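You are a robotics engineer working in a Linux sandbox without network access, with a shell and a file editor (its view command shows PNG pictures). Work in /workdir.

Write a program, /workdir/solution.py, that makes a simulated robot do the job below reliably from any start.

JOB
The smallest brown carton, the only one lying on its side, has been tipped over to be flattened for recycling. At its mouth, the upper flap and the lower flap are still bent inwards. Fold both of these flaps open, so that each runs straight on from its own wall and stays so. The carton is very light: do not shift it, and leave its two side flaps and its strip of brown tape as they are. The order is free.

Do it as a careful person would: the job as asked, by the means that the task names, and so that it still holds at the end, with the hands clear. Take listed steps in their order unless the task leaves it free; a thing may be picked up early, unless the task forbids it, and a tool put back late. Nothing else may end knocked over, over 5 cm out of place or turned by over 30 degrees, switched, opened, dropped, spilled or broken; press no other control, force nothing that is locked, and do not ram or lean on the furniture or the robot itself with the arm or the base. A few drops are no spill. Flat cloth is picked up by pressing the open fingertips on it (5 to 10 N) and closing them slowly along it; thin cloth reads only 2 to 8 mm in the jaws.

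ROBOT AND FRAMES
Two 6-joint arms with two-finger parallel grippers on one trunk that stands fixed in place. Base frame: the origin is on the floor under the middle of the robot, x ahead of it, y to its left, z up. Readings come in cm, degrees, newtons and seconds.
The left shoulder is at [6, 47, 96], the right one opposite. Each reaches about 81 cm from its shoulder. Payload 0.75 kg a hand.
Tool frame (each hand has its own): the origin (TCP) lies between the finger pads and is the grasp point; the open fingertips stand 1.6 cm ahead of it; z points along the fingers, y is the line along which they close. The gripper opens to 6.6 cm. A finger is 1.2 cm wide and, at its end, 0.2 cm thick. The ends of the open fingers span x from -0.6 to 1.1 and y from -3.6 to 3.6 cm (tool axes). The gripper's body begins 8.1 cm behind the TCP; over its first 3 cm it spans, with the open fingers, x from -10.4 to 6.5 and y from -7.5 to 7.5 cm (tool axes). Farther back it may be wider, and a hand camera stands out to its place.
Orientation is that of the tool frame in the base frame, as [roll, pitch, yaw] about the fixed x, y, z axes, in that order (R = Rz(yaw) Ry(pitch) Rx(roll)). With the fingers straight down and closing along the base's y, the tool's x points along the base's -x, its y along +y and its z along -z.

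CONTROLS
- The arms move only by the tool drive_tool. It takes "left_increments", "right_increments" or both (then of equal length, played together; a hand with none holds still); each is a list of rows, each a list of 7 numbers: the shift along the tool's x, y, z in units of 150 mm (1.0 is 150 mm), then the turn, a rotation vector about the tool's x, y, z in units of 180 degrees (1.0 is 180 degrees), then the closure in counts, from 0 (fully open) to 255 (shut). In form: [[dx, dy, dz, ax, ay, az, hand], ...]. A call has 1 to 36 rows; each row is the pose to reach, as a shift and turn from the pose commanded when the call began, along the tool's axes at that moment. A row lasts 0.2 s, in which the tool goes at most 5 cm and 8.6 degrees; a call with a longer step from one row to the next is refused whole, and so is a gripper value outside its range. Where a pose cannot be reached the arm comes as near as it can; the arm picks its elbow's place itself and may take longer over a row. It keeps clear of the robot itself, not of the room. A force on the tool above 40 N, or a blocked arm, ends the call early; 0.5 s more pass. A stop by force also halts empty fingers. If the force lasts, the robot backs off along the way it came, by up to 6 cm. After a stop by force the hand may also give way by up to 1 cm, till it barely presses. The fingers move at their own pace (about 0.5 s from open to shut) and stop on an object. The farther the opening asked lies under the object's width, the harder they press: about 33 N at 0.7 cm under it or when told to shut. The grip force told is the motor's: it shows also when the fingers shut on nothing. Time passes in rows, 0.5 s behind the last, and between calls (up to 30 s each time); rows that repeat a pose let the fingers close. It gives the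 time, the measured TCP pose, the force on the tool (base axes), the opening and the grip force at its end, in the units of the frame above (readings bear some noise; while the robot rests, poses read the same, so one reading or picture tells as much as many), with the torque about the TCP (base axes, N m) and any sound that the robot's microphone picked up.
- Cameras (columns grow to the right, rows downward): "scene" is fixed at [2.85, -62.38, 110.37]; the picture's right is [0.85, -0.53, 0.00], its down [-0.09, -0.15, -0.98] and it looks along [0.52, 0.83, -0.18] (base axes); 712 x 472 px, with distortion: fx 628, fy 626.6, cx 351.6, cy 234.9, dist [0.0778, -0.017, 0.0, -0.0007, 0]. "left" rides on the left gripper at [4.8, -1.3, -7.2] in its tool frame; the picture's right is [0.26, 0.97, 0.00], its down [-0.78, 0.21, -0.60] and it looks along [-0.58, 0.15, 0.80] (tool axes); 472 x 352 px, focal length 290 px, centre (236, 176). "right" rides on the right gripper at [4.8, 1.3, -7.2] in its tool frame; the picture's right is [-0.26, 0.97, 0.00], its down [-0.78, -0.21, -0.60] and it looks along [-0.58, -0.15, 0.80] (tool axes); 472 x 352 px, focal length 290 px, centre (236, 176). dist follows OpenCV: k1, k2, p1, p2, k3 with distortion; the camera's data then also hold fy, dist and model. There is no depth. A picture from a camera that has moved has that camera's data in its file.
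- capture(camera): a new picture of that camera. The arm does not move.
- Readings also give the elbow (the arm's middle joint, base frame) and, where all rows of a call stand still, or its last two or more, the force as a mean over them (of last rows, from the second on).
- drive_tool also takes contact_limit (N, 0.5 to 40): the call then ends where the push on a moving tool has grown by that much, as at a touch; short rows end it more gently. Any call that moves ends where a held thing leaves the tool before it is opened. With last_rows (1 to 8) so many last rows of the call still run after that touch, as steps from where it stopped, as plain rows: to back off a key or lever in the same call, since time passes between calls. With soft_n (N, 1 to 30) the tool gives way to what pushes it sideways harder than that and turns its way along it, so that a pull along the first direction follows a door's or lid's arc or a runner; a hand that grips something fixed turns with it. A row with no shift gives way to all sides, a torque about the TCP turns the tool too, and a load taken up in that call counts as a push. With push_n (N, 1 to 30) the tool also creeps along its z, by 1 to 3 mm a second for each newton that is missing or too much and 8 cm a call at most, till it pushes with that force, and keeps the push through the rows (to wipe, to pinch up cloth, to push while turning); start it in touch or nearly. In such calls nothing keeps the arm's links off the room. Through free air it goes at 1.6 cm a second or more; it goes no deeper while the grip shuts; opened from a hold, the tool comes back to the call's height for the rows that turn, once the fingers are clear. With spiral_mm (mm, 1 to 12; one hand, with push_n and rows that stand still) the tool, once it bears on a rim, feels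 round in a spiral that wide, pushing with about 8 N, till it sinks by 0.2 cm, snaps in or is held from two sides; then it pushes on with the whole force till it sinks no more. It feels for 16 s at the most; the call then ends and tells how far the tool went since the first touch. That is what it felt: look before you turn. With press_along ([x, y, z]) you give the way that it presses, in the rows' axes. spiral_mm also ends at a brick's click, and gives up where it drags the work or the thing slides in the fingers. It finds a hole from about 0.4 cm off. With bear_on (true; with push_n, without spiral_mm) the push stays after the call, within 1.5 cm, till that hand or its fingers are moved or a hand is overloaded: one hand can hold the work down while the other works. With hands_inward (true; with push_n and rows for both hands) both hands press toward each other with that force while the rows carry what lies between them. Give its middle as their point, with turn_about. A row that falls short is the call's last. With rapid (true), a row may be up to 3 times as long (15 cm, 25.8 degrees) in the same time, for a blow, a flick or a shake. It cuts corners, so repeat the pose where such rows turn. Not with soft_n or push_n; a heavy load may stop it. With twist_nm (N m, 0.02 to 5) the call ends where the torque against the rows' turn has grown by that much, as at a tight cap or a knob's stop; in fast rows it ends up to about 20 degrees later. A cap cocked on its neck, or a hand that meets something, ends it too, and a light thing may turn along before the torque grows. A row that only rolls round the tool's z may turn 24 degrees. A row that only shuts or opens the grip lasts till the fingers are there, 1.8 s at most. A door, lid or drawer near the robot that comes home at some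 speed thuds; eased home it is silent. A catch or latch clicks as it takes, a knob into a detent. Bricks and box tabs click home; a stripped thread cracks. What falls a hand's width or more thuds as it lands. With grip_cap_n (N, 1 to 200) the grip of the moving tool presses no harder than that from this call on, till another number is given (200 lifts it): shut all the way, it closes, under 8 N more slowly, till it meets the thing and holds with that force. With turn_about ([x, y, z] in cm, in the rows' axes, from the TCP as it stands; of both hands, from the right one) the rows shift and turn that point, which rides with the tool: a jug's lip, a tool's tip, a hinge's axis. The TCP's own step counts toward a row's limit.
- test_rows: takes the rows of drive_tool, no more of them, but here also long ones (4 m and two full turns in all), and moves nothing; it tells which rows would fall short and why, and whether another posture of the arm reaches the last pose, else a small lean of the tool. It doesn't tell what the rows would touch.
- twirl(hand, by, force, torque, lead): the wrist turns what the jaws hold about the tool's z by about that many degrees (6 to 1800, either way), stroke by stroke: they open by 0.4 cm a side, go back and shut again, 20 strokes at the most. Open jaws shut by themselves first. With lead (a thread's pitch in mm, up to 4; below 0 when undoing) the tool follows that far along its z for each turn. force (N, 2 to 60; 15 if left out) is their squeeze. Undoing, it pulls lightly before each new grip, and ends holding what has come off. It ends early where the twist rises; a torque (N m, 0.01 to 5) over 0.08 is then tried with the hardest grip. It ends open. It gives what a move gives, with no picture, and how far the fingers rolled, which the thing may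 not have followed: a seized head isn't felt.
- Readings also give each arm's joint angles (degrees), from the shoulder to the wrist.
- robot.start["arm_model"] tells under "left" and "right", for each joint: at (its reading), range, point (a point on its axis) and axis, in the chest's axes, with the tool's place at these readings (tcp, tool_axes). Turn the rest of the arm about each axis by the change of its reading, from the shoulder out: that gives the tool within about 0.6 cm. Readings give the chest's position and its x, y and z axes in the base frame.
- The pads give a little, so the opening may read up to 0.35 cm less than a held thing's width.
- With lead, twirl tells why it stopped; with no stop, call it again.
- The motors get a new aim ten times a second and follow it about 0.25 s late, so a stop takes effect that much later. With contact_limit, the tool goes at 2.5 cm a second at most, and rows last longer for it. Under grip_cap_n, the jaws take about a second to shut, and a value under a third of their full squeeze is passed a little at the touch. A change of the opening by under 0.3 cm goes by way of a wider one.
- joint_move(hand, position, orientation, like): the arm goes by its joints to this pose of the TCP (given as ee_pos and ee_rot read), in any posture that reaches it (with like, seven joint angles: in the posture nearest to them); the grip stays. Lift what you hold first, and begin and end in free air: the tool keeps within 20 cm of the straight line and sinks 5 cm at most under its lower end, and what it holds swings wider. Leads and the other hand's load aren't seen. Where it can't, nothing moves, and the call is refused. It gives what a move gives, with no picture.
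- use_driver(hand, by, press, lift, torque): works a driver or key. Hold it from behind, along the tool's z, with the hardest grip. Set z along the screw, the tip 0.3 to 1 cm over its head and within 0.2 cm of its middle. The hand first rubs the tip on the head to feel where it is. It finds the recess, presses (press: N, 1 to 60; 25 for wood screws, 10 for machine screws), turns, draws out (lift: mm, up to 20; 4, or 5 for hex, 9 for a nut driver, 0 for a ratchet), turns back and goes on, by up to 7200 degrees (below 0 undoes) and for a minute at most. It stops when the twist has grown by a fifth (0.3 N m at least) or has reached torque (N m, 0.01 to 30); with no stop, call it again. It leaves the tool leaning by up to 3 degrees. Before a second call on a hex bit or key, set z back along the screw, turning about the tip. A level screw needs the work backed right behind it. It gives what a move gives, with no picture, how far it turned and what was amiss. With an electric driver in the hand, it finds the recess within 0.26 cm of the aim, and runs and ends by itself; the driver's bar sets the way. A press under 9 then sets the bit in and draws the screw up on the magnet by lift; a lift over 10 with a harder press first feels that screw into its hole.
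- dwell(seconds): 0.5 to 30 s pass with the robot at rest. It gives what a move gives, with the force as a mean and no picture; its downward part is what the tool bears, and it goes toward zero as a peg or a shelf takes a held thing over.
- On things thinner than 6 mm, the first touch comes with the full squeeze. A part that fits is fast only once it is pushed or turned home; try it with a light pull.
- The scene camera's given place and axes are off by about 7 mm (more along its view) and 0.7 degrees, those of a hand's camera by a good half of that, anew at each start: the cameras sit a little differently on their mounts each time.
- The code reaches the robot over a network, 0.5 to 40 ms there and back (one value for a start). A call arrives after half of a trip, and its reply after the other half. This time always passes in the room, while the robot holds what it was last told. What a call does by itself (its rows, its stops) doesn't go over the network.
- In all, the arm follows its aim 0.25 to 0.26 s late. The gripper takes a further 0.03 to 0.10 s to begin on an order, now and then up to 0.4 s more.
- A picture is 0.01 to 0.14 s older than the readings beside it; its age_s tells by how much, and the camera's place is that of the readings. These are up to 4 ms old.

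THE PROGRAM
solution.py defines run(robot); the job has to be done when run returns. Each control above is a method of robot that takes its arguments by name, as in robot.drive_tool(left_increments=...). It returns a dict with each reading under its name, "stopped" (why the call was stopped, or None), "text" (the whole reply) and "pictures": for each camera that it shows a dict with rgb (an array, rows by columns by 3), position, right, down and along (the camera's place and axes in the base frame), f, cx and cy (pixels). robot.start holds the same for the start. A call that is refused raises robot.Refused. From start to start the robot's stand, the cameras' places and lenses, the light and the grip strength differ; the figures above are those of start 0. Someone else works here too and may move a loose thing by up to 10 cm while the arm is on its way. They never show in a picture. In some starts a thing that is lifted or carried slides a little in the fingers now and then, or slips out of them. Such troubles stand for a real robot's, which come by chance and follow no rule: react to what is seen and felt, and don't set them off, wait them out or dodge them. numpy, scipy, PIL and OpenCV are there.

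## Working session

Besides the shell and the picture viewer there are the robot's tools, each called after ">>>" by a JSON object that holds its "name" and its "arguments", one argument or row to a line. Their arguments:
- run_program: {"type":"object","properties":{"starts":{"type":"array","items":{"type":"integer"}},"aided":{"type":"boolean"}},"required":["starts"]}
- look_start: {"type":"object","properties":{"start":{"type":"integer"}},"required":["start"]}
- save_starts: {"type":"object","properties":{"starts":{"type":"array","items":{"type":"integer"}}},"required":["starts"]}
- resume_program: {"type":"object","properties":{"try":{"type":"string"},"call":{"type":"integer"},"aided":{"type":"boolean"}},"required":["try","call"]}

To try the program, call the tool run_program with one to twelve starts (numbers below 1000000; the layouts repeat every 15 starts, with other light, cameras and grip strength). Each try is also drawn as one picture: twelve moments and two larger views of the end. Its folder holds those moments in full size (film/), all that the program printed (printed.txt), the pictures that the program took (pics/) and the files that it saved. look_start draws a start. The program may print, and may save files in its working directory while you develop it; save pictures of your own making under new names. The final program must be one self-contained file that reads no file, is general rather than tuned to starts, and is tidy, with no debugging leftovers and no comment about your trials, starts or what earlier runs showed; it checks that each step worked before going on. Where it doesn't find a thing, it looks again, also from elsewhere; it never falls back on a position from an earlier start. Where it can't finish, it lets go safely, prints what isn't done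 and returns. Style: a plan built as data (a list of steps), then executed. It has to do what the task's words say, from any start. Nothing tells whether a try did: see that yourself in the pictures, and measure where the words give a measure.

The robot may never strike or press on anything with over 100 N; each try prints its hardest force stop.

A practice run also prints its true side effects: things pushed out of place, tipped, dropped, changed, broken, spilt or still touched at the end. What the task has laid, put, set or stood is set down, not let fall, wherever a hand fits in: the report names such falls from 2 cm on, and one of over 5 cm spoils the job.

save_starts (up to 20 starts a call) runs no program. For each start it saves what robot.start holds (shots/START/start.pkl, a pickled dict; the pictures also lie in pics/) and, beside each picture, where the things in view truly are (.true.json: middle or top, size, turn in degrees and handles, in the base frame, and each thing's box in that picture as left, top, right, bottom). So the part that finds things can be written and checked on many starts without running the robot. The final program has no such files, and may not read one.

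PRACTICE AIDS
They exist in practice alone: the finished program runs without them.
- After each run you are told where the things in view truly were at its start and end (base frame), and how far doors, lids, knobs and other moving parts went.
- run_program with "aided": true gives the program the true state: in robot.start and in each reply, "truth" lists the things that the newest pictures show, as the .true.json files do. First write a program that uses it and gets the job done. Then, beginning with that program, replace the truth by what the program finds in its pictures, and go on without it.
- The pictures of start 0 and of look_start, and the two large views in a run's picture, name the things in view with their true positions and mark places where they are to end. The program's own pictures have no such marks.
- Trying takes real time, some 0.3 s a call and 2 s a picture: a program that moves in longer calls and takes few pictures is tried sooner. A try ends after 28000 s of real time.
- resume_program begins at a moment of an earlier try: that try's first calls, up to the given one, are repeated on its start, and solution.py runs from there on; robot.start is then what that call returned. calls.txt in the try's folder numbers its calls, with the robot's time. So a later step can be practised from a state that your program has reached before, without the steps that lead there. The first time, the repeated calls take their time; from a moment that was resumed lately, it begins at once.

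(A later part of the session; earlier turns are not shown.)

View /workdir/pics/m.png

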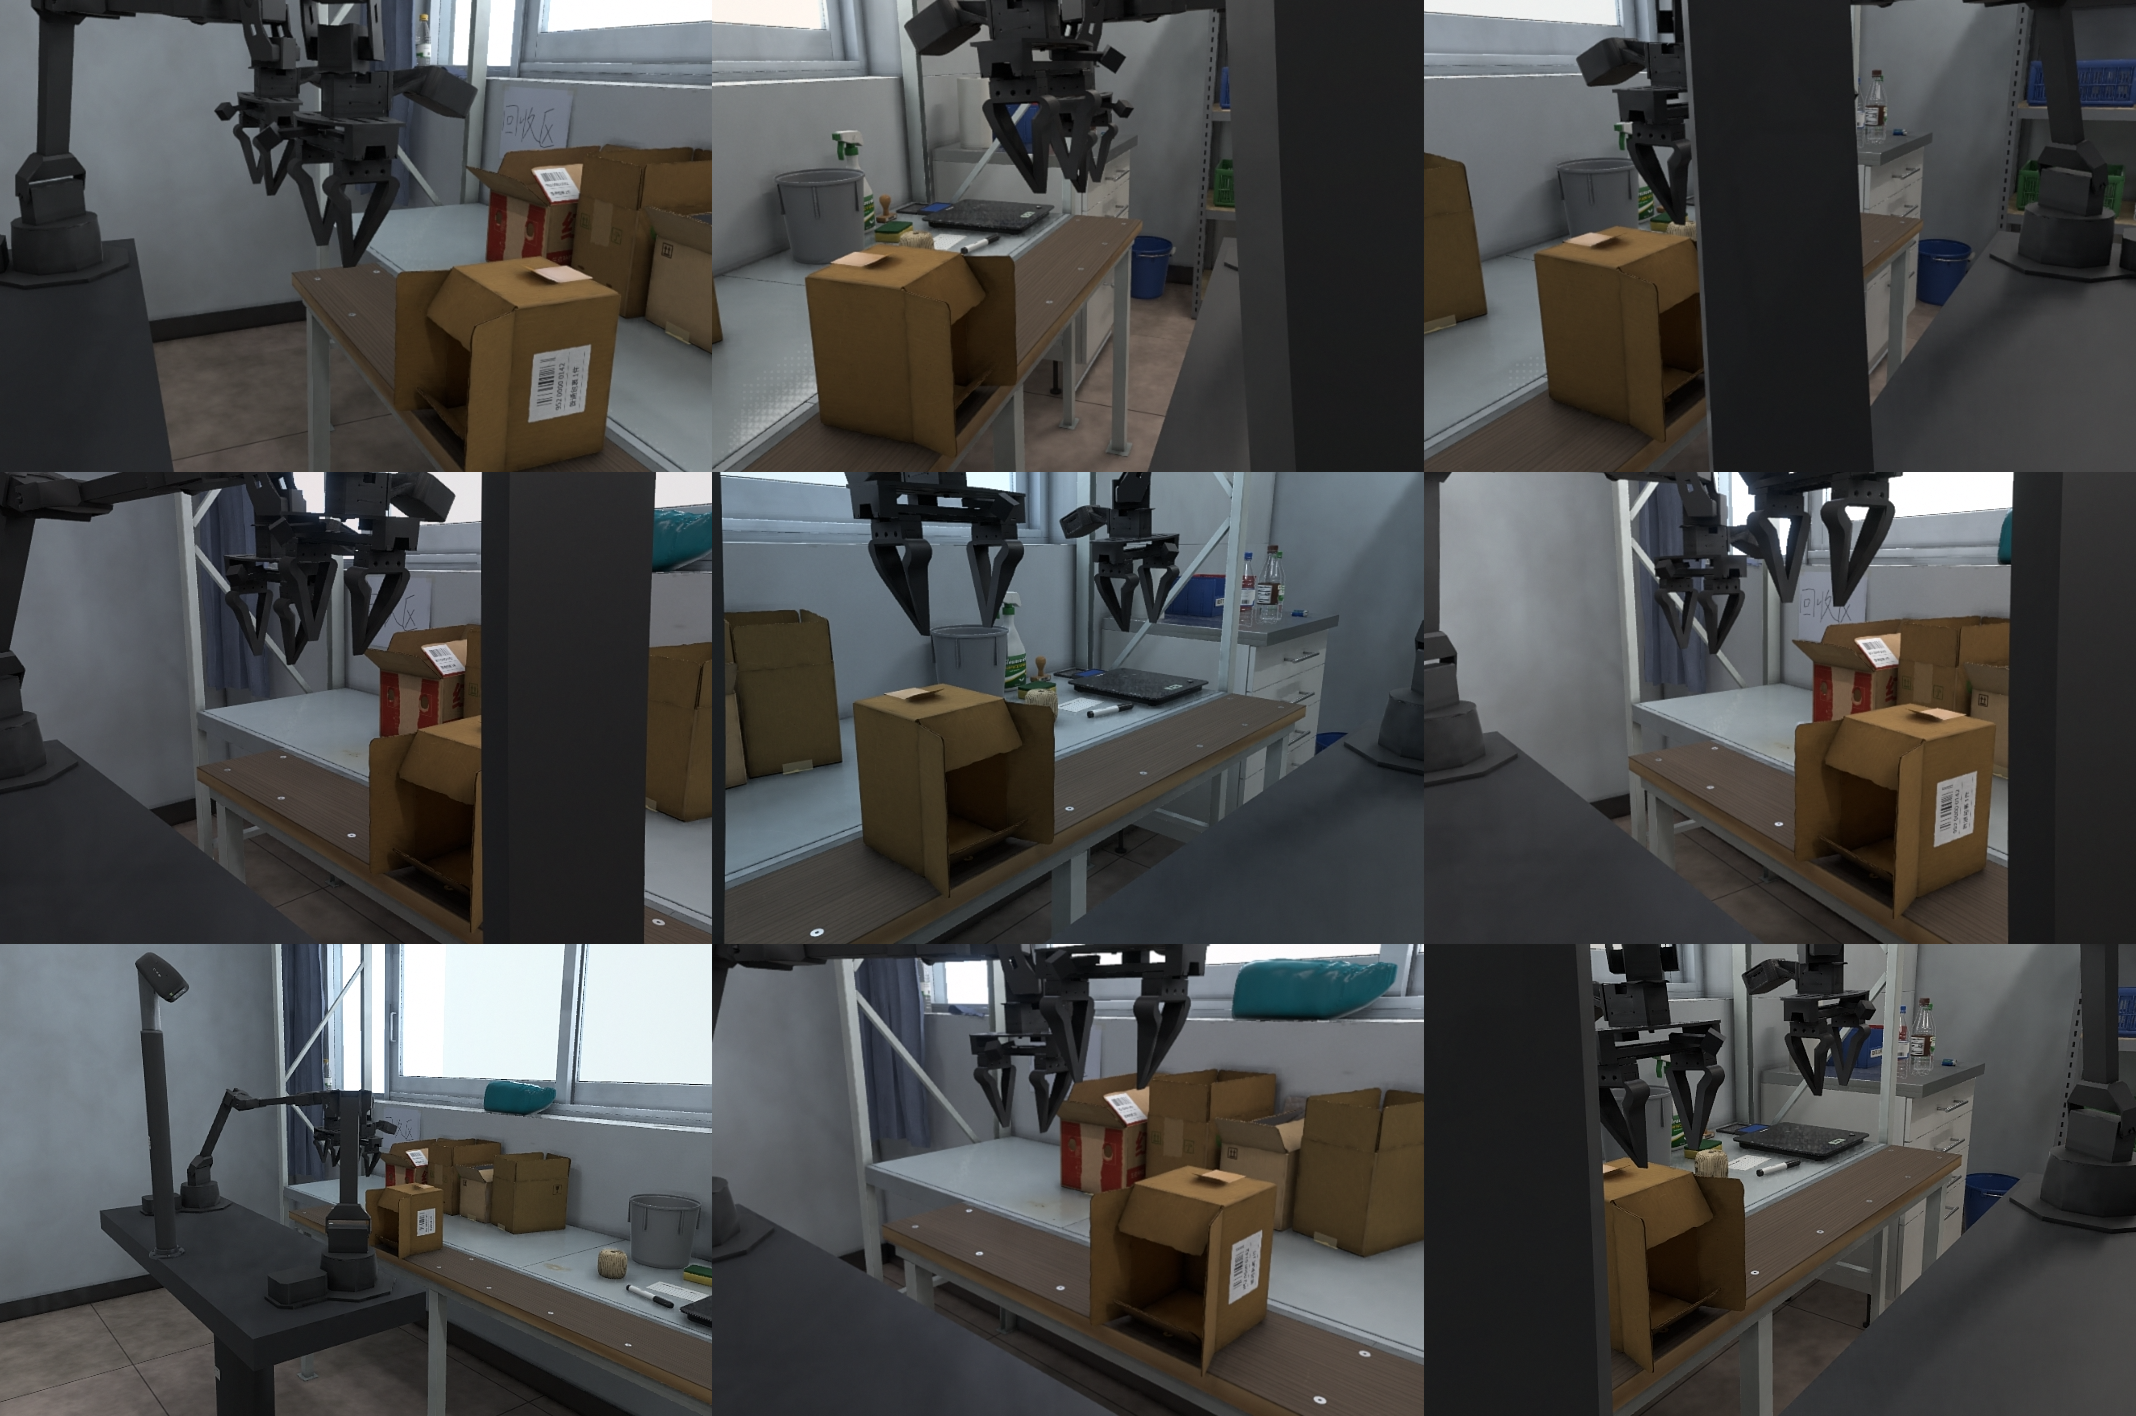

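View /workdir/pics/z.png

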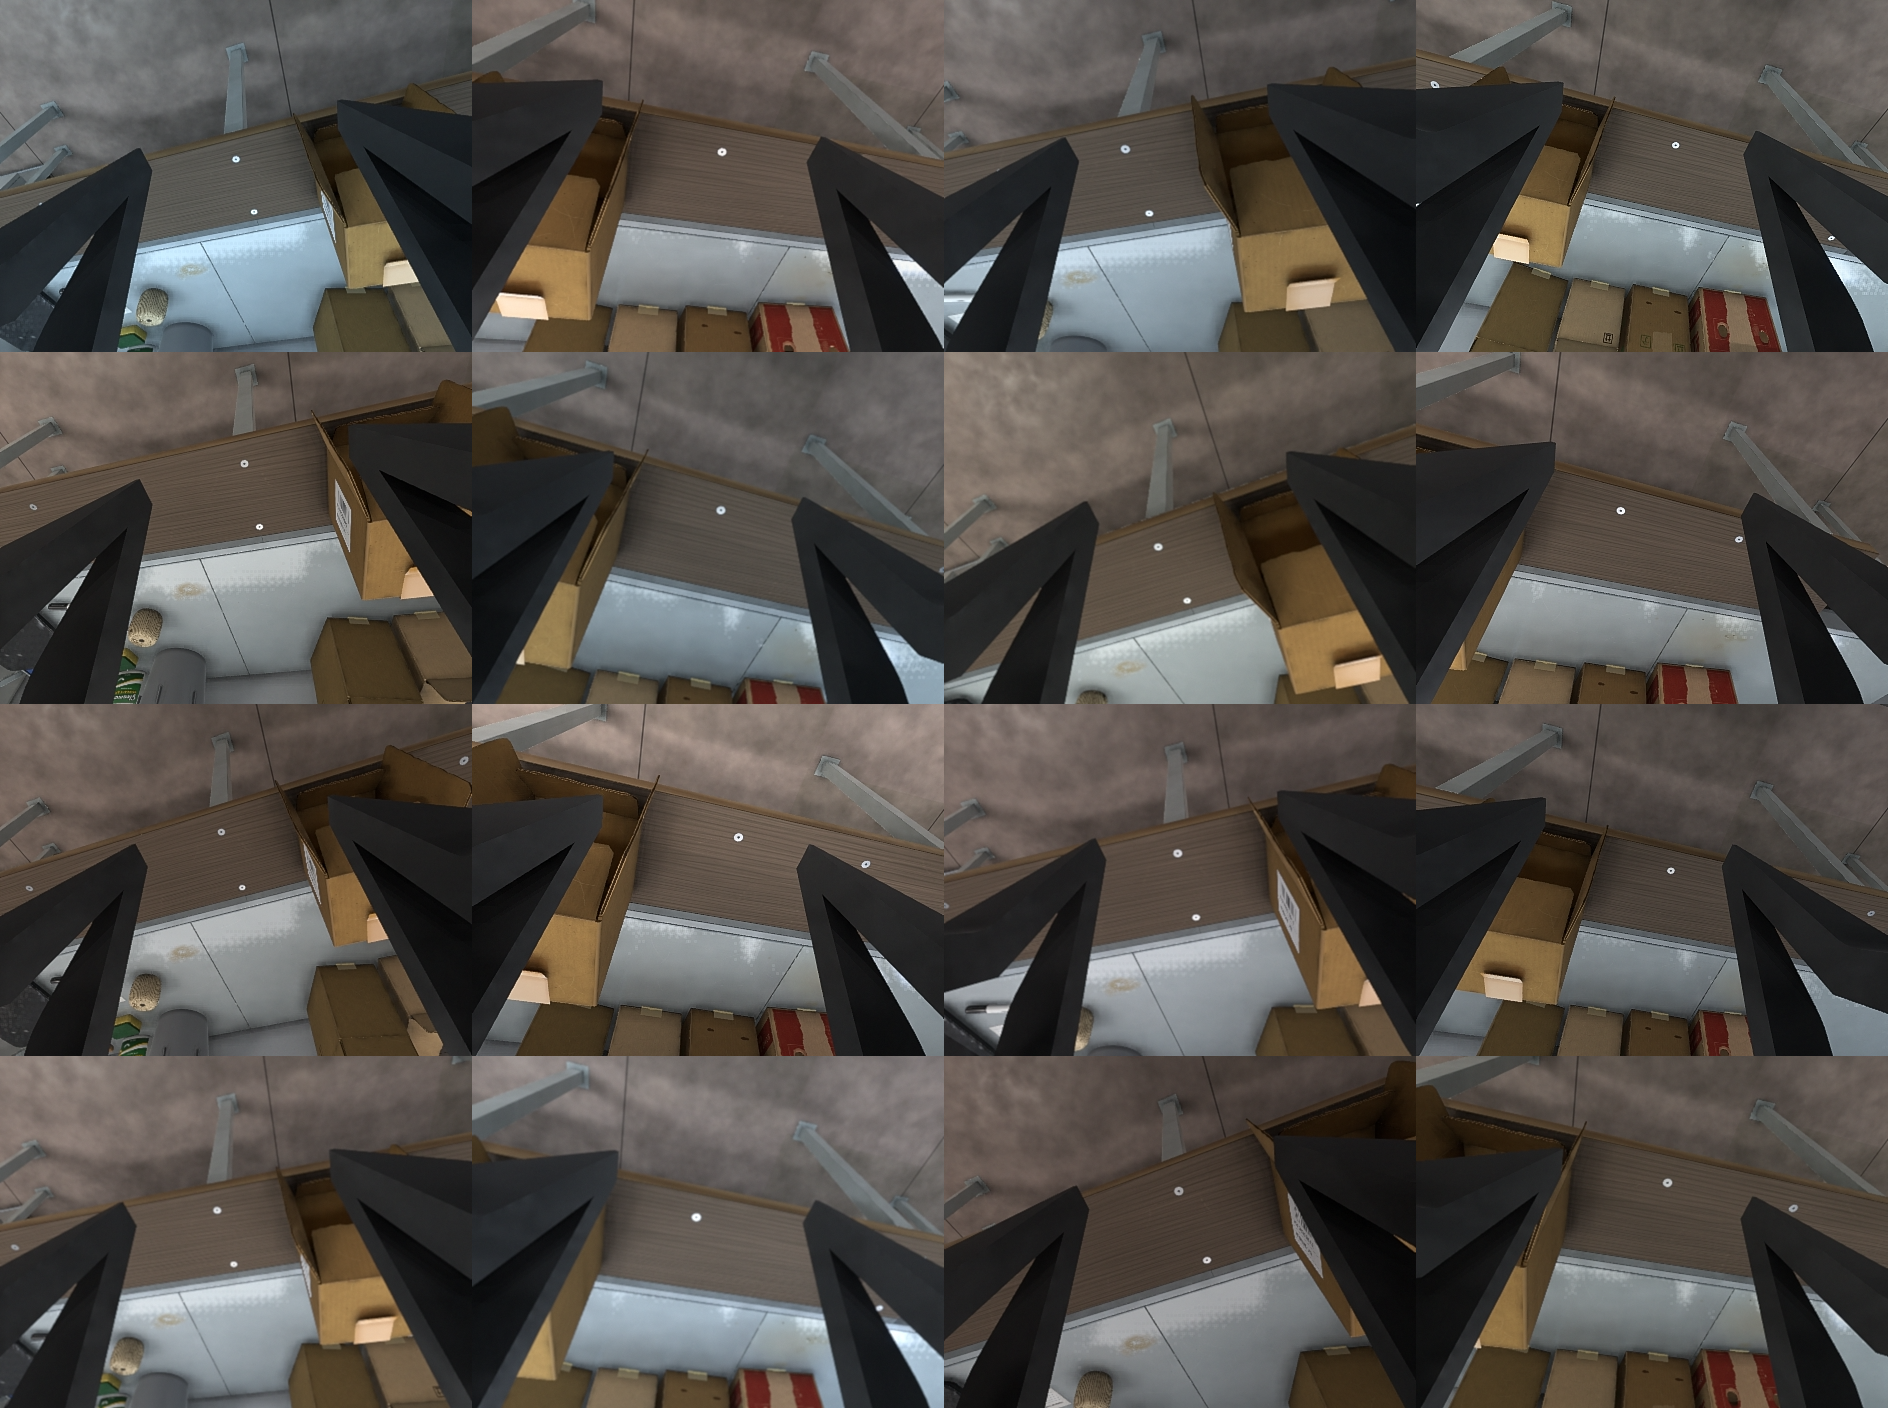

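```bash
cd /workdir; mkdir -p dev; cat > dev/base.py <<'E'
import numpy as np, pickle
from scipy.spatial.transform import Rotation as Rot, Slerp
np.set_printoptions(precision=2,suppress=True,linewidth=200)
def eul(e): return Rot.from_euler('xyz',e,degrees=True).as_matrix()
def rz(a): return eul([0,0,a])
def ry(a): return eul([0,a,0])
def rx(a): return eul([a,0,0])
DOWN=np.diag([-1.,1,-1])
def aim(dip,yaw=0,roll=0): return rz(yaw)@ry(dip-90)@DOWN@rz(roll)
class Bot:
    def __init__(s,robot):
        s.r=robot; s.last=robot.start; s.log=[]
        s.cmd={h:s.pose(h) for h in('left','right')}
        s.grip={h:(0 if s.last[h+'_width']>3 else 255) for h in s.cmd}
    def pose(s,h): return np.array(s.last[h+'_ee_pos'],float),eul(s.last[h+'_ee_rot'])
    def truth(s): return {t['name'].replace('small carton','').strip():t for t in s.last.get('truth',[])}
    def show(s,tag,h):
        T=s.truth(); g=lambda n,k:T.get(n,{}).get(k)
        p,R=s.pose(h)
        print(tag,'t',s.last['time'],h,'p',p,'err',p-s.cmd[h][0],np.degrees(Rot.from_matrix(R@s.cmd[h][1].T).as_rotvec()),'F',s.last[h+'_contact_force'],'w',s.last[h+'_width'],s.last['stopped'],list(s.last.get('pictures',{})))
        print('      box',g('','centre'),g('','yaw'),g('','tilt'),'lo',g('top front flap','now'),'up',g('top back flap','now'),g('top back flap','pivot'),'L',g('top left flap','now'),'R',g('top right flap','now'),'sh',g('side panel','now'),'tape',g('tape length','now'),'q',s.last[h+'_joint angles'])
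    def move(s,h,way,step=3.,turn=8.,grip=None,hold=0,**kw):
        if grip is not None: s.grip[h]=grip
        P=[];p0,R0=s.cmd[h]
        for p,R in way:
            p=np.array(p,float); R=R0 if R is None else R
            v=Rot.from_matrix(R0.T@R).as_rotvec()
            n=max(1,int(np.ceil(max(np.linalg.norm(p-p0)/step,np.degrees(np.linalg.norm(v))/turn))))
            P+=[(p0+(p-p0)*i/n,R0@Rot.from_rotvec(v*i/n).as_matrix()) for i in range(1,n+1)]
            p0,R0=p,R
        P+=[P[-1]]*hold
        while P:
            c,P=P[:36],P[36:]
            p0,R0=s.cmd[h]
            rows=[[*map(float,R0.T@(p-p0)/15),*map(float,Rot.from_matrix(R0.T@R).as_rotvec()/np.pi),s.grip[h]] for p,R in c]
            s.last=s.r.drive_tool(**{h+'_increments':rows},**kw)
            s.cmd[h]=c[-1]
            if s.last['stopped']:
                print('STOP',s.last['text']); s.cmd[h]=s.pose(h); break
    def snap(s,*cams):
        for c in cams:
            s.last=s.r.capture(camera=c); s.log.append(s.last)
    def save(s): pickle.dump(s.log,open('log.pkl','wb'))
E
cat > dev/e1.py <<'E'
def run(robot):
    b=Bot(robot); T=b.truth(); h='right'
    U=np.array(T['top back flap']['pivot']); L=np.array(T['top front flap']['pivot'])
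    b.show('start',h)
    b.move('left',[((32,25,108),None)]); b.show('left away','left'); print(b.last['text'])
    b.move(h,[((U[0]-20,U[1],98),aim(70))]); b.snap('right'); b.show('look',h)
    b.move(h,[((U[0]-18,U[1],88),aim(45))]); b.snap('right'); b.show('look',h)
    b.move(h,[((U[0]-12,U[1],82),aim(10))],grip=255); b.snap('right','scene'); b.show('pre',h)
    b.move(h,[((U[0]-3,U[1],82),None)],step=1.5); b.snap('right','scene'); b.show('in',h)
    for dx,z in [(-3,84),(-3.3,85),(-3.8,86),(-4.5,87),(-5,88),(-5.5,89.5),(-5.8,91),(-5.8,92.5)]:
        b.move(h,[((U[0]+dx,U[1],z),None)],step=.4); b.show('lift',h)
    b.snap('right','scene')
    b.move(h,[((U[0]-5.8,U[1],84),None)],step=1); b.snap('scene'); b.show('down',h)
    b.last=robot.dwell(seconds=5); b.show('dwell',h)
    b.last=robot.dwell(seconds=20); b.snap('scene'); b.show('dwell',h)
    b.save()
E
cat dev/base.py dev/e1.py > solution.py
```

```text
(no output)
```

>>> {"name": "run_program", "arguments": {
  "starts": [5],
  "aided": true
}}

```text
start 5: the program crashed; ended at 3 s after 3 calls; force stops 0; side effects: none; picture: runs/002_start5/film.png
truly, at the start (base frame, cm): small carton top front flap middle [45.8, 0.3, 74.5], turned to 43.2 degrees (shut 90.0, open 0.0); small carton top back flap middle [46.3, 0.3, 89.1], turned to 56.5 degrees (shut 90.0, open 0.0); small carton top right flap middle [44.5, -7.7, 82.0], turned to -19.6 degrees (shut 90.0, open 0.0); small carton end panel middle [54.5, 0.2, 92.0], turned to 0.0 degrees (shut 0.0, open 88.0); small carton tape middle [55.7, 0.2, 92.6], turned -91.0 degrees; small carton top left flap middle [44.7, 8.0, 82.0], turned to -12.7 degrees (shut 90.0, open 0.0); small carton side panel middle [54.4, -6.7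, 82.1], turned to -0.0 degrees (shut 0.0, open 88.0); small carton tape length middle [59.1, 0.1, 92.2], turned to 23.3 degrees (shut 0.0, open 165.0); small carton far side panel middle [54.7, 7.1, 82.1], turned to -0.0 degrees (shut 0.0, open 88.0); small carton middle [54.6, 0.2, 72.2], turned -91.0 degrees; small carton bottom front flap middle [60.9, 0.1, 75.6], turned to 90.2 degrees (shut 90.0, open 0.0)
truly, at the end (base frame, cm): small carton top front flap middle [45.8, 0.3, 74.5], turned to 43.2 degrees (shut 90.0, open 0.0); small carton top back flap middle [46.3, 0.3, 89.1], turned to 56.5 degrees (shut 90.0, open 0.0); small carton top right flap middle [44.5, -7.7, 82.0], turned to -19.6 degrees (shut 90.0, open 0.0); small carton top left flap middle [44.7, 8.0, 82.0], turned to -12.7 degrees (shut 90.0, open 0.0); small carton end panel middle [54.5, 0.2, 92.0], turned to 0.0 degrees (shut 0.0, open 88.0); small carton tape middle [55.7, 0.2, 92.6], turned -91.0 degrees; small carton side panel middle [54.4, -6.7, 82.1], turned to -0.0 degrees (shut 0.0, open 88.0); small carton tape length middle [59.1, 0.1, 92.2], turned to 23.3 degrees (shut 0.0, open 165.0); small carton far side panel middle [54.7, 7.1, 82.1], turned to -0.0 degrees (shut 0.0, open 88.0); small carton middle [54.6, 0.2, 72.2], turned -91.0 degrees; small carton bottom front flap middle [60.9, 0.1, 75.6], turned to 90.2 degrees (shut 90.0, open 0.0)
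truly, parts that move: small carton top front flap turns from 90 (shut) to 0 (open) degrees: 43.2 at the start, 43.2 to 43.2 on the way, 43.2 at the end; small carton top back flap turns from 90 (shut) to 0 (open) degrees: 56.5 at the start, 56.5 to 56.5 on the way, 56.5 at the end; small carton top right flap turns from 90 (shut) to 0 (open) degrees: -19.6 at the start, -19.6 to -19.6 on the way, -19.6 at the end; small carton end panel turns from 0 (shut) to 88 (open) degrees: 0 at the start, 0 to 0 on the way, 0 at the end; small carton top left flap turns from 90 (shut) to 0 (open) degrees: -12.7 at the start, -12.7 to -12.7 on the way, -12.7 at the end; small carton side panel turns from 0 (shut) to 88 (open) degrees: -0 at the start, -0 to -0 on the way, -0 at the end; small carton tape length turns from 0 (shut) to 165 (open) degrees: 23.3 at the start, 23.3 to 23.3 on the way, 23.3 at the end; small carton far side panel turns from 0 (shut) to 88 (open) degrees: -0 at the start, -0 to -0 on the way, -0 at the end
start t 0.0 right p [ 31.8  -15.72 102.72] err [0. 0. 0.] [0. 0. 0.] F [0.0, -0.3, -1.3] w 6.58 None ['scene', 'right', 'left']
      box [54.6, 0.2, 72.2] -91.0 90 lo 43.2 up 56.5 [48.2, 0.3, 91.9] L -12.7 R -19.6 sh -0.0 tape 23.3 q [50.6, 9.4, 0.0, 84.3, -0.1, 86.8, 50.6]
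left away t 1.6 left p [ 31.98  24.65 107.63] err [-0.02 -0.35 -0.37] [ 0.4   0.7  -0.01] F [11.9, -10.4, 6.5] w 6.58 None []
      box [54.6, 0.2, 72.2] -91.0 90 lo 43.2 up 56.5 [48.2, 0.3, 91.9] L -12.7 R -19.6 sh -0.0 tape 23.3 q [40.7, -2.1, 0.0, 89.4, -0.1, 94.2, 40.6]
time: 1.6
left_ee_pos: [31.98, 24.65, 107.63]
left_ee_rot: [179.0, -1.1, 179.9]
left_contact_force: [11.9, -10.4, 6.5]
left_ft_torque: [0.15, 0.07, 0.03]
left_width: 6.58
left_finger_force: 0.1
left_joint angles: [40.7, -2.1, 0.0, 89.4, -0.1, 94.2, 40.6]
left_elbow: [9.66, 43.99, 126.2]
right_ee_pos: [31.8, -15.73, 102.73]
right_ee_rot: [-179.4, -0.2, -180.0]
right_contact_force: [-1.6, -2.9, -1.6]
right_ft_torque: [0.34, -0.18, 0.02]
right_width: 6.58
right_finger_force: 0.1
right_joint angles: [50.6, 9.4, 0.0, 84.2, -0.2, 86.9, 50.6]
right_elbow: [12.76, -38.74, 124.57]
left joints allow a turn about the tool's z of: [210.0, -130.0]
chest position: [0.01, 0.02, 95.99]
chest axes: [[1.0, 0.0, 0.0], [0.0, 1.0, 0.0], [0.0, 0.0, 1.0]]
Traceback (most recent call last):
  File "solution.py", line 49, in run
    b.move(h,[((U[0]-20,U[1],98),aim(70))]); b.snap('right'); b.show('look',h)
                                                              ~~~~~~^^^^^^^^^^
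  File "solution.py", line 19, in show
    p,R=s.pose(h)
        ~~~~~~^^^
  File "solution.py", line 15, in pose
    def pose(s,h): return np.array(s.last[h+'_ee_pos'],float),eul(s.last[h+'_ee_rot'])
                                   ~~~~~~^^^^^^^^^^^^^
KeyError: 'right_ee_pos'
```

```bash
cd /workdir; python3 - <<'E'
s=open('dev/base.py').read()
s=s.replace("s.last=s.r.capture(camera=c); s.log.append(s.last)","s.last={**s.last,**s.r.capture(camera=c)}; s.log.append(s.last)")
open('dev/base.py','w').write(s)
E
cat dev/base.py dev/e1.py > solution.py
```

```text
(no output)
```

>>> {"name": "run_program", "arguments": {
  "starts": [5],
  "aided": true
}}

```text
start 5: the program ran to its end; ended at 47 s after 26 calls; force stops 0; side effects: none; picture: runs/003_start5/film.png
truly, at the start (base frame, cm): small carton top front flap middle [45.8, 0.3, 74.5], turned to 43.2 degrees (shut 90.0, open 0.0); small carton top back flap middle [46.3, 0.3, 89.1], turned to 56.5 degrees (shut 90.0, open 0.0); small carton top right flap middle [44.5, -7.7, 82.0], turned to -19.6 degrees (shut 90.0, open 0.0); small carton end panel middle [54.5, 0.2, 92.0], turned to 0.0 degrees (shut 0.0, open 88.0); small carton tape middle [55.7, 0.2, 92.6], turned -91.0 degrees; small carton top left flap middle [44.7, 8.0, 82.0], turned to -12.7 degrees (shut 90.0, open 0.0); small carton side panel middle [54.4, -6.7, 82.1], turned to -0.0 degrees (shut 0.0, open 88.0); small carton tape length middle [59.1, 0.1, 92.2], turned to 23.3 degrees (shut 0.0, open 165.0); small carton far side panel middle [54.7, 7.1, 82.1], turned to -0.0 degrees (shut 0.0, open 88.0); small carton middle [54.6, 0.2, 72.2], turned -91.0 degrees; small carton bottom front flap middle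 [60.9, 0.1, 75.6], turned to 90.2 degrees (shut 90.0, open 0.0)
truly, at the end (base frame, cm): small carton top front flap middle [45.8, 0.3, 74.5], turned to 43.2 degrees (shut 90.0, open 0.0); small carton top back flap middle [45.8, 0.3, 89.5], turned to 44.8 degrees (shut 90.0, open 0.0); small carton top right flap middle [44.6, -7.7, 82.0], turned to -19.6 degrees (shut 90.0, open 0.0); small carton top left flap middle [44.7, 8.0, 82.0], turned to -12.7 degrees (shut 90.0, open 0.0); small carton side panel middle [54.5, -6.7, 82.1], turned to -0.0 degrees (shut 0.0, open 88.0); small carton end panel middle [54.6, 0.2, 92.0], turned to 0.0 degrees (shut 0.0, open 88.0); small carton far side panel middle [54.7, 7.1, 82.1], turned to -0.0 degrees (shut 0.0, open 88.0); small carton tape middle [55.8, 0.2, 92.6], turned -91.0 degrees; small carton middle [54.6, 0.2, 72.2], turned -91.0 degrees; small carton tape length middle [59.2, 0.1, 92.2], turned to 23.3 degrees (shut 0.0, open 165.0); small carton bottom right flap middle [61.2, -3.4, 82.1], turned to 90.0 degrees (shut 90.0, open 0.0); small carton tape length middle [61.5, 0.1, 85.0], turned to -0.0 degrees (shut 0.0, open 165.0); small carton bottom back flap middle [60.9, 0.1, 88.6], turned to 89.7 degrees (shut 90.0, open 0.0); small carton tape length middle [61.5, 0.1, 82.1], turned to 0.0 degrees (shut 0.0, open 165.0); small carton bottom left flap middle [61.3, 3.6, 82.1], turned to 90.0 degrees (shut 90.0, open 0.0); small carton tape length middle [61.5, 0.1, 79.2], turned to -0.0 degrees (shut 0.0, open 165.0)
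truly, parts that move: small carton top front flap turns from 90 (shut) to 0 (open) degrees: 43.2 at the start, 43.2 to 43.2 on the way, 43.2 at the end; small carton top back flap turns from 90 (shut) to 0 (open) degrees: 56.5 at the start, 25.4 to 56.5 on the way, 44.8 at the end; small carton top right flap turns from 90 (shut) to 0 (open) degrees: -19.6 at the start, -19.6 to -19.6 on the way, -19.6 at the end; small carton end panel turns from 0 (shut) to 88 (open) degrees: 0 at the start, 0 to 0 on the way, 0 at the end; small carton top left flap turns from 90 (shut) to 0 (open) degrees: -12.7 at the start, -12.7 to -12.7 on the way, -12.7 at the end; small carton side panel turns from 0 (shut) to 88 (open) degrees: -0 at the start, -0 to -0 on the way, -0 at the end; small carton tape length turns from 0 (shut) to 165 (open) degrees: 23.3 at the start, 23.3 to 23.3 on the way, 23.3 at the end; small carton far side panel turns from 0 (shut) to 88 (open) degrees: -0 at the start, -0 to -0 on the way, -0 at the end
23.3 q [67.8, 57.1, 0.0, 73.9, -94.6, 65.7, 128.1]
lift t 12.0 right p [44.39  0.   84.26] err [-0.01 -0.3  -1.74] [-1.37  2.53 -0.18] F [8.6, 16.7, -11.7] w 0.01 None []
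      box [54.6, 0.2, 72.2] -91.0 90 lo 43.2 up 56.5 [48.2, 0.3, 91.9] L -12.7 R -19.6 sh -0.0 tape -0.0 q [68.2, 55.4, 0.0, 75.3, -94.1, 65.8, 127.7]
lift t 13.4 right p [43.71  0.05 85.35] err [ 0.01 -0.25 -1.65] [-1.44  2.62 -0.17] F [8.7, 14.8, -11.0] w 0.01 None []
      box [54.6, 0.2, 72.2] -91.0 90 lo 43.2 up 56.5 [48.2, 0.3, 91.9] L -12.7 R -19.6 sh -0.0 tape -0.0 q [68.9, 53.6, 0.0, 76.5, -93.4, 66.2, 126.9]
lift t 14.5 right p [43.29  0.07 86.31] err [ 0.09 -0.23 -1.69] [-1.37  2.53 -0.18] F [7.4, 16.8, -10.3] w 0.01 None []
      box [54.6, 0.2, 72.2] -91.0 90 lo 43.2 up 56.0 [48.2, 0.3, 92.0] L -12.7 R -19.6 sh -0.0 tape -0.0 q [69.4, 52.1, 0.0, 77.4, -92.8, 66.5, 126.4]
lift t 15.8 right p [42.85  0.23 87.82] err [ 0.15 -0.07 -1.68] [-1.43  2.52 -0.27] F [7.2, 17.4, -10.5] w 0.01 None []
      box [54.6, 0.2, 72.4] -91.0 88 lo 43.2 up 45.2 [49.0, 0.5, 92.4] L -12.7 R -19.6 sh -0.0 tape -0.0 q [69.9, 50.2, 0.0, 77.8, -91.9, 66.9, 124.7]
lift t 17.2 right p [42.6   0.2  89.42] err [ 0.2  -0.1  -1.58] [-1.37  2.53 -0.28] F [7.7, 16.5, -9.3] w 0.01 None []
      box [54.6, 0.2, 72.6] -91.0 86 lo 43.2 up 34.1 [49.7, 0.4, 92.8] L -12.7 R -19.6 sh -0.0 tape -0.0 q [70.2, 48.1, 0.0, 78.5, -91.1, 67.2, 123.3]
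lift t 18.5 right p [42.59  0.22 90.77] err [ 0.19 -0.08 -1.73] [-1.61  2.5  -0.16] F [5.5, 11.3, -8.5] w 0.01 None []
      box [54.6, 0.2, 72.8] -91.0 85 lo 43.2 up 25.5 [50.2, 0.4, 93.1] L -12.7 R -19.6 sh -0.0 tape -0.0 q [70.2, 46.5, 0.0, 78.6, -90.5, 67.2, 121.3]
down t 20.9 right p [42.34  0.07 84.54] err [-0.06 -0.23  0.54] [ 0.06  2.4  -0.01] F [-5.5, -15.7, 7.3] w 0.01 None ['scene']
      box [54.6, 0.2, 72.2] -91.0 90 lo 43.2 up 44.8 [48.2, 0.3, 91.9] L -12.7 R -19.6 sh -0.0 tape -0.0 q [70.3, 53.8, 0.0, 78.2, -93.7, 67.2, 130.6]
dwell t 26.4 right p [42.33  0.14 84.54] err [-0.07 -0.16  0.54] [ 0.13  2.3  -0.01] F [-3.2, -10.2, 5.6] w 0.01 None []
      box [54.6, 0.2, 72.2] -91.0 90 lo 43.2 up 44.8 [48.2, 0.3, 91.9] L -12.7 R -19.6 sh -0.0 tape -0.0 q [70.4, 53.9, 0.0, 78.0, -93.8, 67.3, 130.7]
dwell t 46.9 right p [42.31  0.19 84.4 ] err [-0.09 -0.11  0.4 ] [ 0.   2.2 -0. ] F [-1.1, -3.7, 2.9] w 0.01 None ['scene']
      box [54.6, 0.2, 72.2] -91.0 90 lo 43.2 up 44.8 [48.2, 0.3, 91.9] L -12.7 R -19.6 sh -0.0 tape -0.0 q [70.4, 54.2, 0.0, 77.8, -93.9, 67.4, 130.7]
```

```bash
cd /workdir; cat runs/003_start5/printed.txt | cut -c1-220 | sed -n 24,40p; ls -R runs/003_start5; cat > dev/mont.py <<'E'
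import sys,glob
from PIL import Image
def mont(files,out,cols=3,scale=1.0):
    ims=[Image.open(f).convert('RGB') for f in files]
    w=max(i.width for i in ims);h=max(i.height for i in ims)
    im=Image.new('RGB',(w*cols,h*((len(ims)+cols-1)//cols)))
    for k,i in enumerate(ims): im.paste(i,(w*(k%cols),h*(k//cols)))
    if scale!=1: im=im.resize((int(im.width*scale),int(im.height*scale)),Image.LANCZOS)
    im.save(out)
if __name__=='__main__': mont(sys.argv[3:],'pics/m.png',int(sys.argv[1]),float(sys.argv[2]))
E
python3 dev/mont.py 3 0.9 $(ls runs/003_start5/pics/*.png | grep -v 000_ | head -9)
```

```text
chest axes: [[1.0, 0.0, 0.0], [0.0, 1.0, 0.0], [0.0, 0.0, 1.0]]
look t 3.5 right p [28.27  0.12 98.25] err [ 0.07 -0.18  0.25] [ 0.28  0.2  -0.1 ] F [-5.7, -18.9, -4.4] w 6.58 None ['right']
      box [54.6, 0.2, 72.2] -91.0 90 lo 43.2 up 56.5 [48.2, 0.3, 91.9] L -12.7 R -19.6 sh -0.0 tape 23.3 q [71.7, 28.7, 0.0, 65.9, -18.9, 79.4, 74.4]
look t 4.8 right p [30.44  0.33 88.82] err [0.24 0.03 0.82] [ 0.43  0.1  -0.48] F [0.9, 2.2, 4.9] w 6.58 None ['right']
      box [54.6, 0.2, 72.2] -91.0 90 lo 43.2 up 56.5 [48.2, 0.3, 91.9] L -12.7 R -19.6 sh -0.0 tape -0.0 q [77.7, 34.9, 0.0, 83.4, -51.3, 62.2, 103.8]
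pre t 6.4 right p [35.83  0.38 82.66] err [-0.37  0.08  0.66] [ 0.04  2.2  -0.1 ] F [-3.6, -13.7, 7.6] w 0.01 None ['scene']
      box [54.6, 0.2, 72.2] -91.0 90 lo 43.2 up 56.5 [48.2, 0.3, 91.9] L -12.7 R -19.6 sh -0.0 tape -0.0 q [77.7, 54.4, 0.0, 82.1, -90.2, 72.8, 135.1]
in t 8.1 right p [44.76  0.31 82.5 ] err [-0.44  0.01  0.5 ] [ 0.28  1.9  -0.42] F [-8.0, -15.6, 8.2] w 0.01 None ['scene']
      box [54.6, 0.2, 72.2] -91.0 90 lo 43.2 up 56.5 [48.2, 0.3, 91.9] L -12.7 R -19.6 sh -0.0 tape -0.0 q [68.0, 58.7, 0.0, 72.8, -95.3, 66.0, 130.5]
lift t 9.7 right p [44.81  0.15 82.37] err [-0.39 -0.15 -1.63] [-1.49  2.31 -0.27] F [7.9, 17.0, -11.3] w 0.01 None []
      box [54.6, 0.2, 72.2] -91.0 90 lo 43.2 up 56.5 [48.2, 0.3, 91.9] L -12.7 R -19.6 sh -0.0 tape -0.0 q [67.8, 58.5, 0.0, 73.1, -95.0, 65.7, 128.8]
lift t 10.8 right p [44.79  0.05 83.3 ] err [-0.11 -0.25 -1.7 ] [-1.42  2.42 -0.37] F [6.9, 16.9, -10.8] w 0.01 None []
      box [54.6, 0.2, 72.2] -91.0 90 lo 43.2 up 56.5 [48.2, 0.3, 91.9] L -12.7 R -19.6 sh -0.0 tape 23.3 q [67.8, 57.1, 0.0, 73.9, -94.6, 65.7, 128.1]
lift t 12.0 right p [44.39  0.   84.26] err [-0.01 -0.3  -1.74] [-1.37  2.53 -0.18] F [8.6, 16.7, -11.7] w 0.01 None []
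      box [54.6, 0.2, 72.2] -91.0 90 lo 43.2 up 56.5 [48.2, 0.3, 91.9] L -12.7 R -19.6 sh -0.0 tape -0.0 q [68.2, 55.4, 0.0, 75.3, -94.1, 65.8, 127.7]
lift t 13.4 right p [43.71  0.05 85.35] err [ 0.01 -0.25 -1.65] [-1.44  2.62 -0.17] F [8.7, 14.8, -11.0] w 0.01 None []
      box [54.6, 0.2, 72.2] -91.0 90 lo 43.2 up 56.5 [48.2, 0.3, 91.9] L -12.7 R -19.6 sh -0.0 tape -0.0 q [68.9, 53.6, 0.0, 76.5, -93.4, 66.2, 126.9]
runs/003_start5:
calls.txt
film
film.png
log.pkl
pics
printed.txt
solution.py

runs/003_start5/film:
00_0s.png
01_6s.png
02_6s.png
03_8s.png
04_13s.png
05_18s.png
06_19s.png
07_21s.png
08_26s.png
09_47s.png
10_47s.png
11_47s.png

runs/003_start5/pics:
000_left.json
000_left.png
000_right.json
000_right.png
000_scene.json
000_scene.png
003_right.json
003_right.png
005_right.json
005_right.png
008_right.json
008_right.png
009_scene.json
009_scene.png
011_right.json
011_right.png
012_scene.json
012_scene.png
023_right.json
023_right.png
024_scene.json
024_scene.png
026_scene.json
026_scene.png
031_scene.json
031_scene.png
```

View /workdir/pics/m.png

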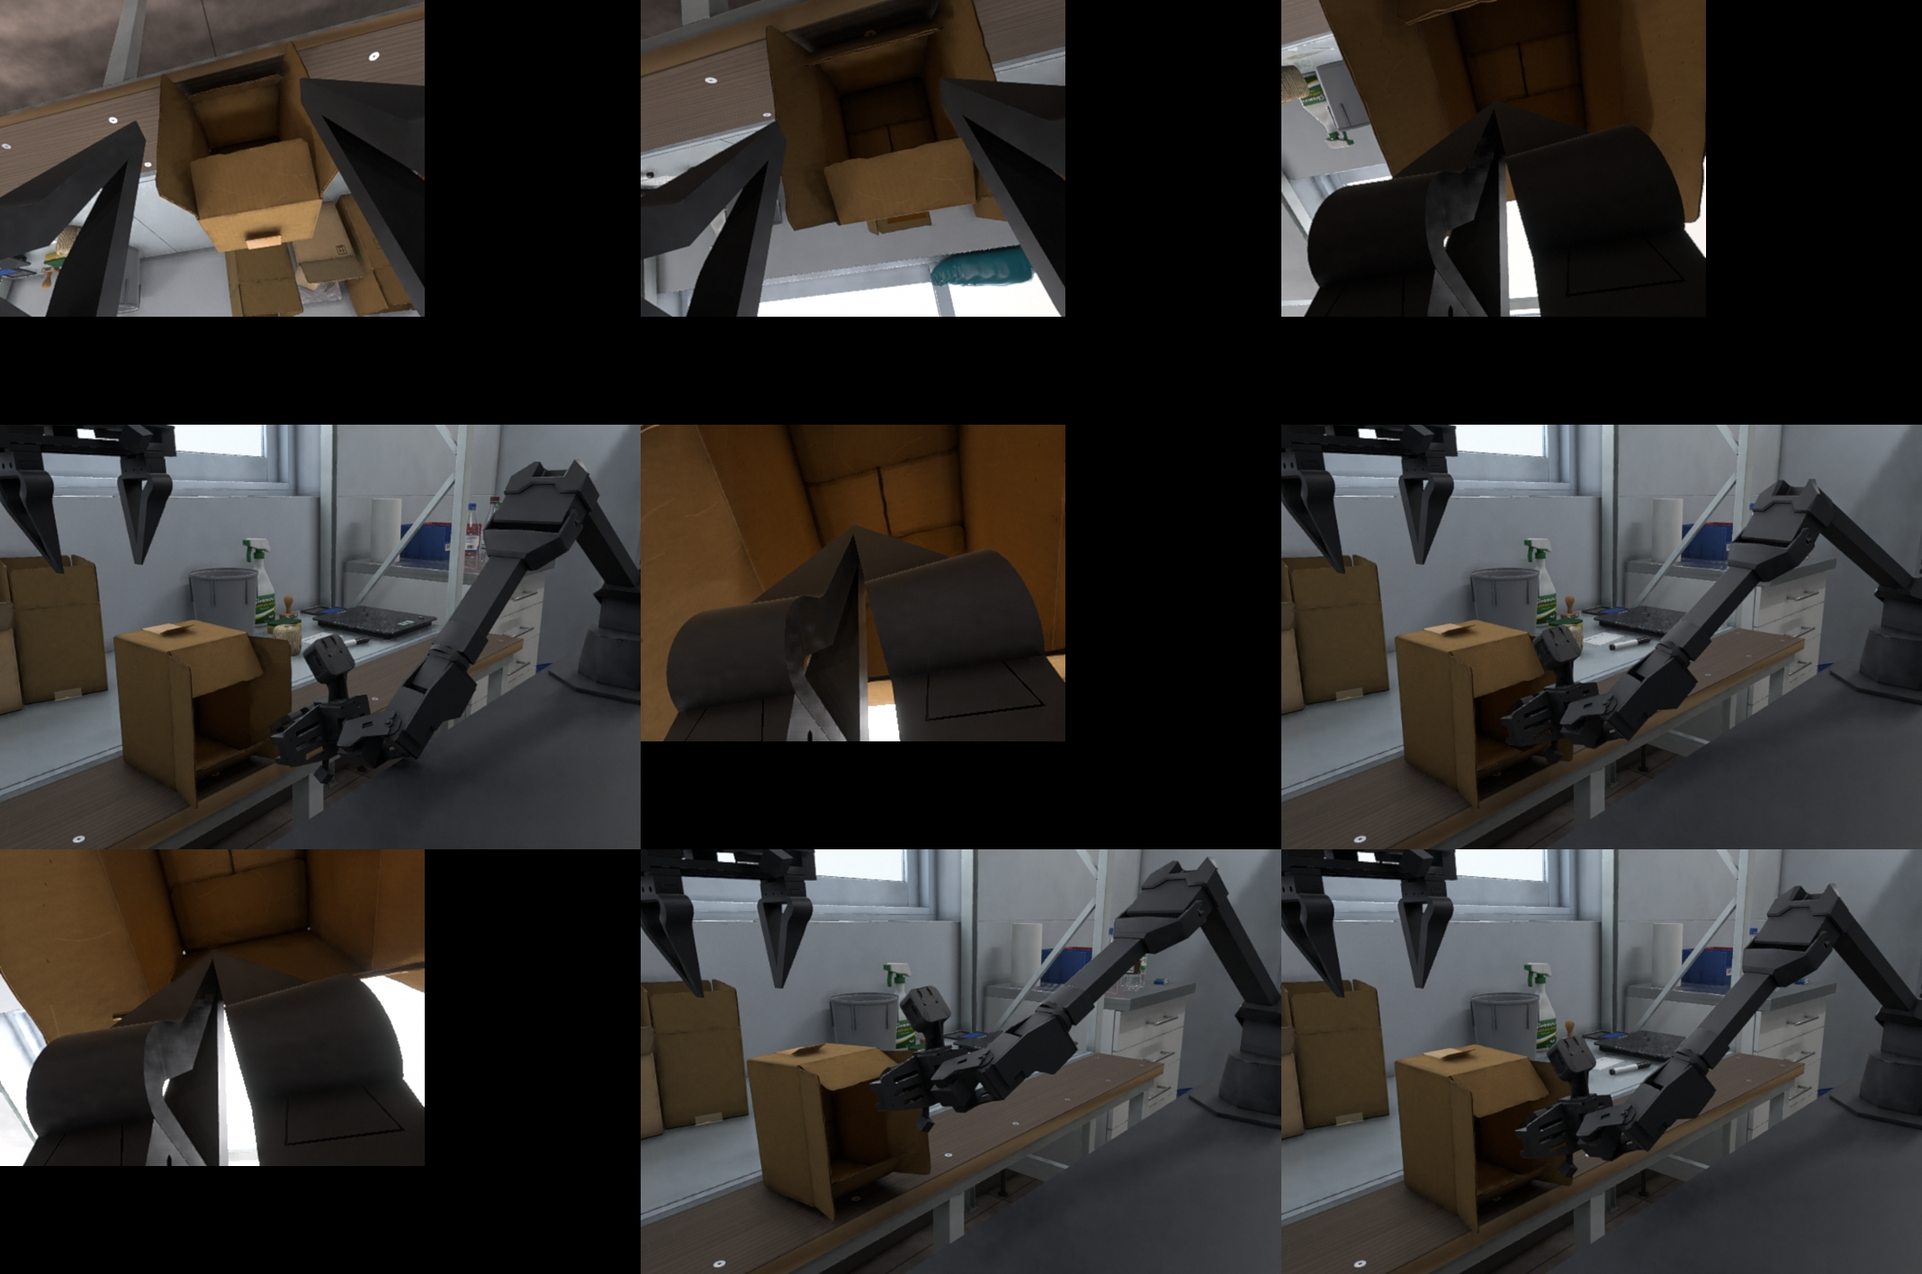

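```bash
cd /workdir; cat > dev/e2.py <<'E'
def run(robot):
    b=Bot(robot); T=b.truth(); h='right'
    U=np.array(T['top back flap']['pivot']); L=np.array(T['top front flap']['pivot'])
    b.move('left',[((32,25,108),None)])
    b.move(h,[((U[0]-20,U[1],98),aim(70)),((U[0]-14,U[1],83),aim(35))],grip=255); b.show('pre',h)
    b.move(h,[((U[0]-5.2,U[1],80),None)],step=1.5); b.snap('right','scene'); b.show('in',h)
    for dx,z in [(-5.2,77),(-5.4,76),(-5.7,75),(-6,74)]:
        b.move(h,[((U[0]+dx,U[1],z),None)],step=.4); b.show('press',h)
    b.move(h,[((U[0]-6,U[1],79),None)],step=1); b.show('up',h)
    for dx,z in [(-6,74),(-6,73),(-6,72),(-6,71)]:
        b.move(h,[((U[0]+dx,U[1],z),None)],step=.6); b.show('press',h)
    b.snap('right','scene')
    b.move(h,[((U[0]-6,U[1],79),None)],step=1); b.show('up',h)
    b.move(h,[((U[0]-6,U[1],71),None)],step=.6); b.show('press',h)
    b.last=robot.dwell(seconds=20); b.show('dwell',h)
    b.move(h,[((U[0]-6,U[1],79),None)],step=1); b.show('up',h)
    b.last=robot.dwell(seconds=10); b.snap('scene'); b.show('dwell',h)
    b.save()
E
cat dev/base.py dev/e2.py > solution.py
```

```text
(no output)
```

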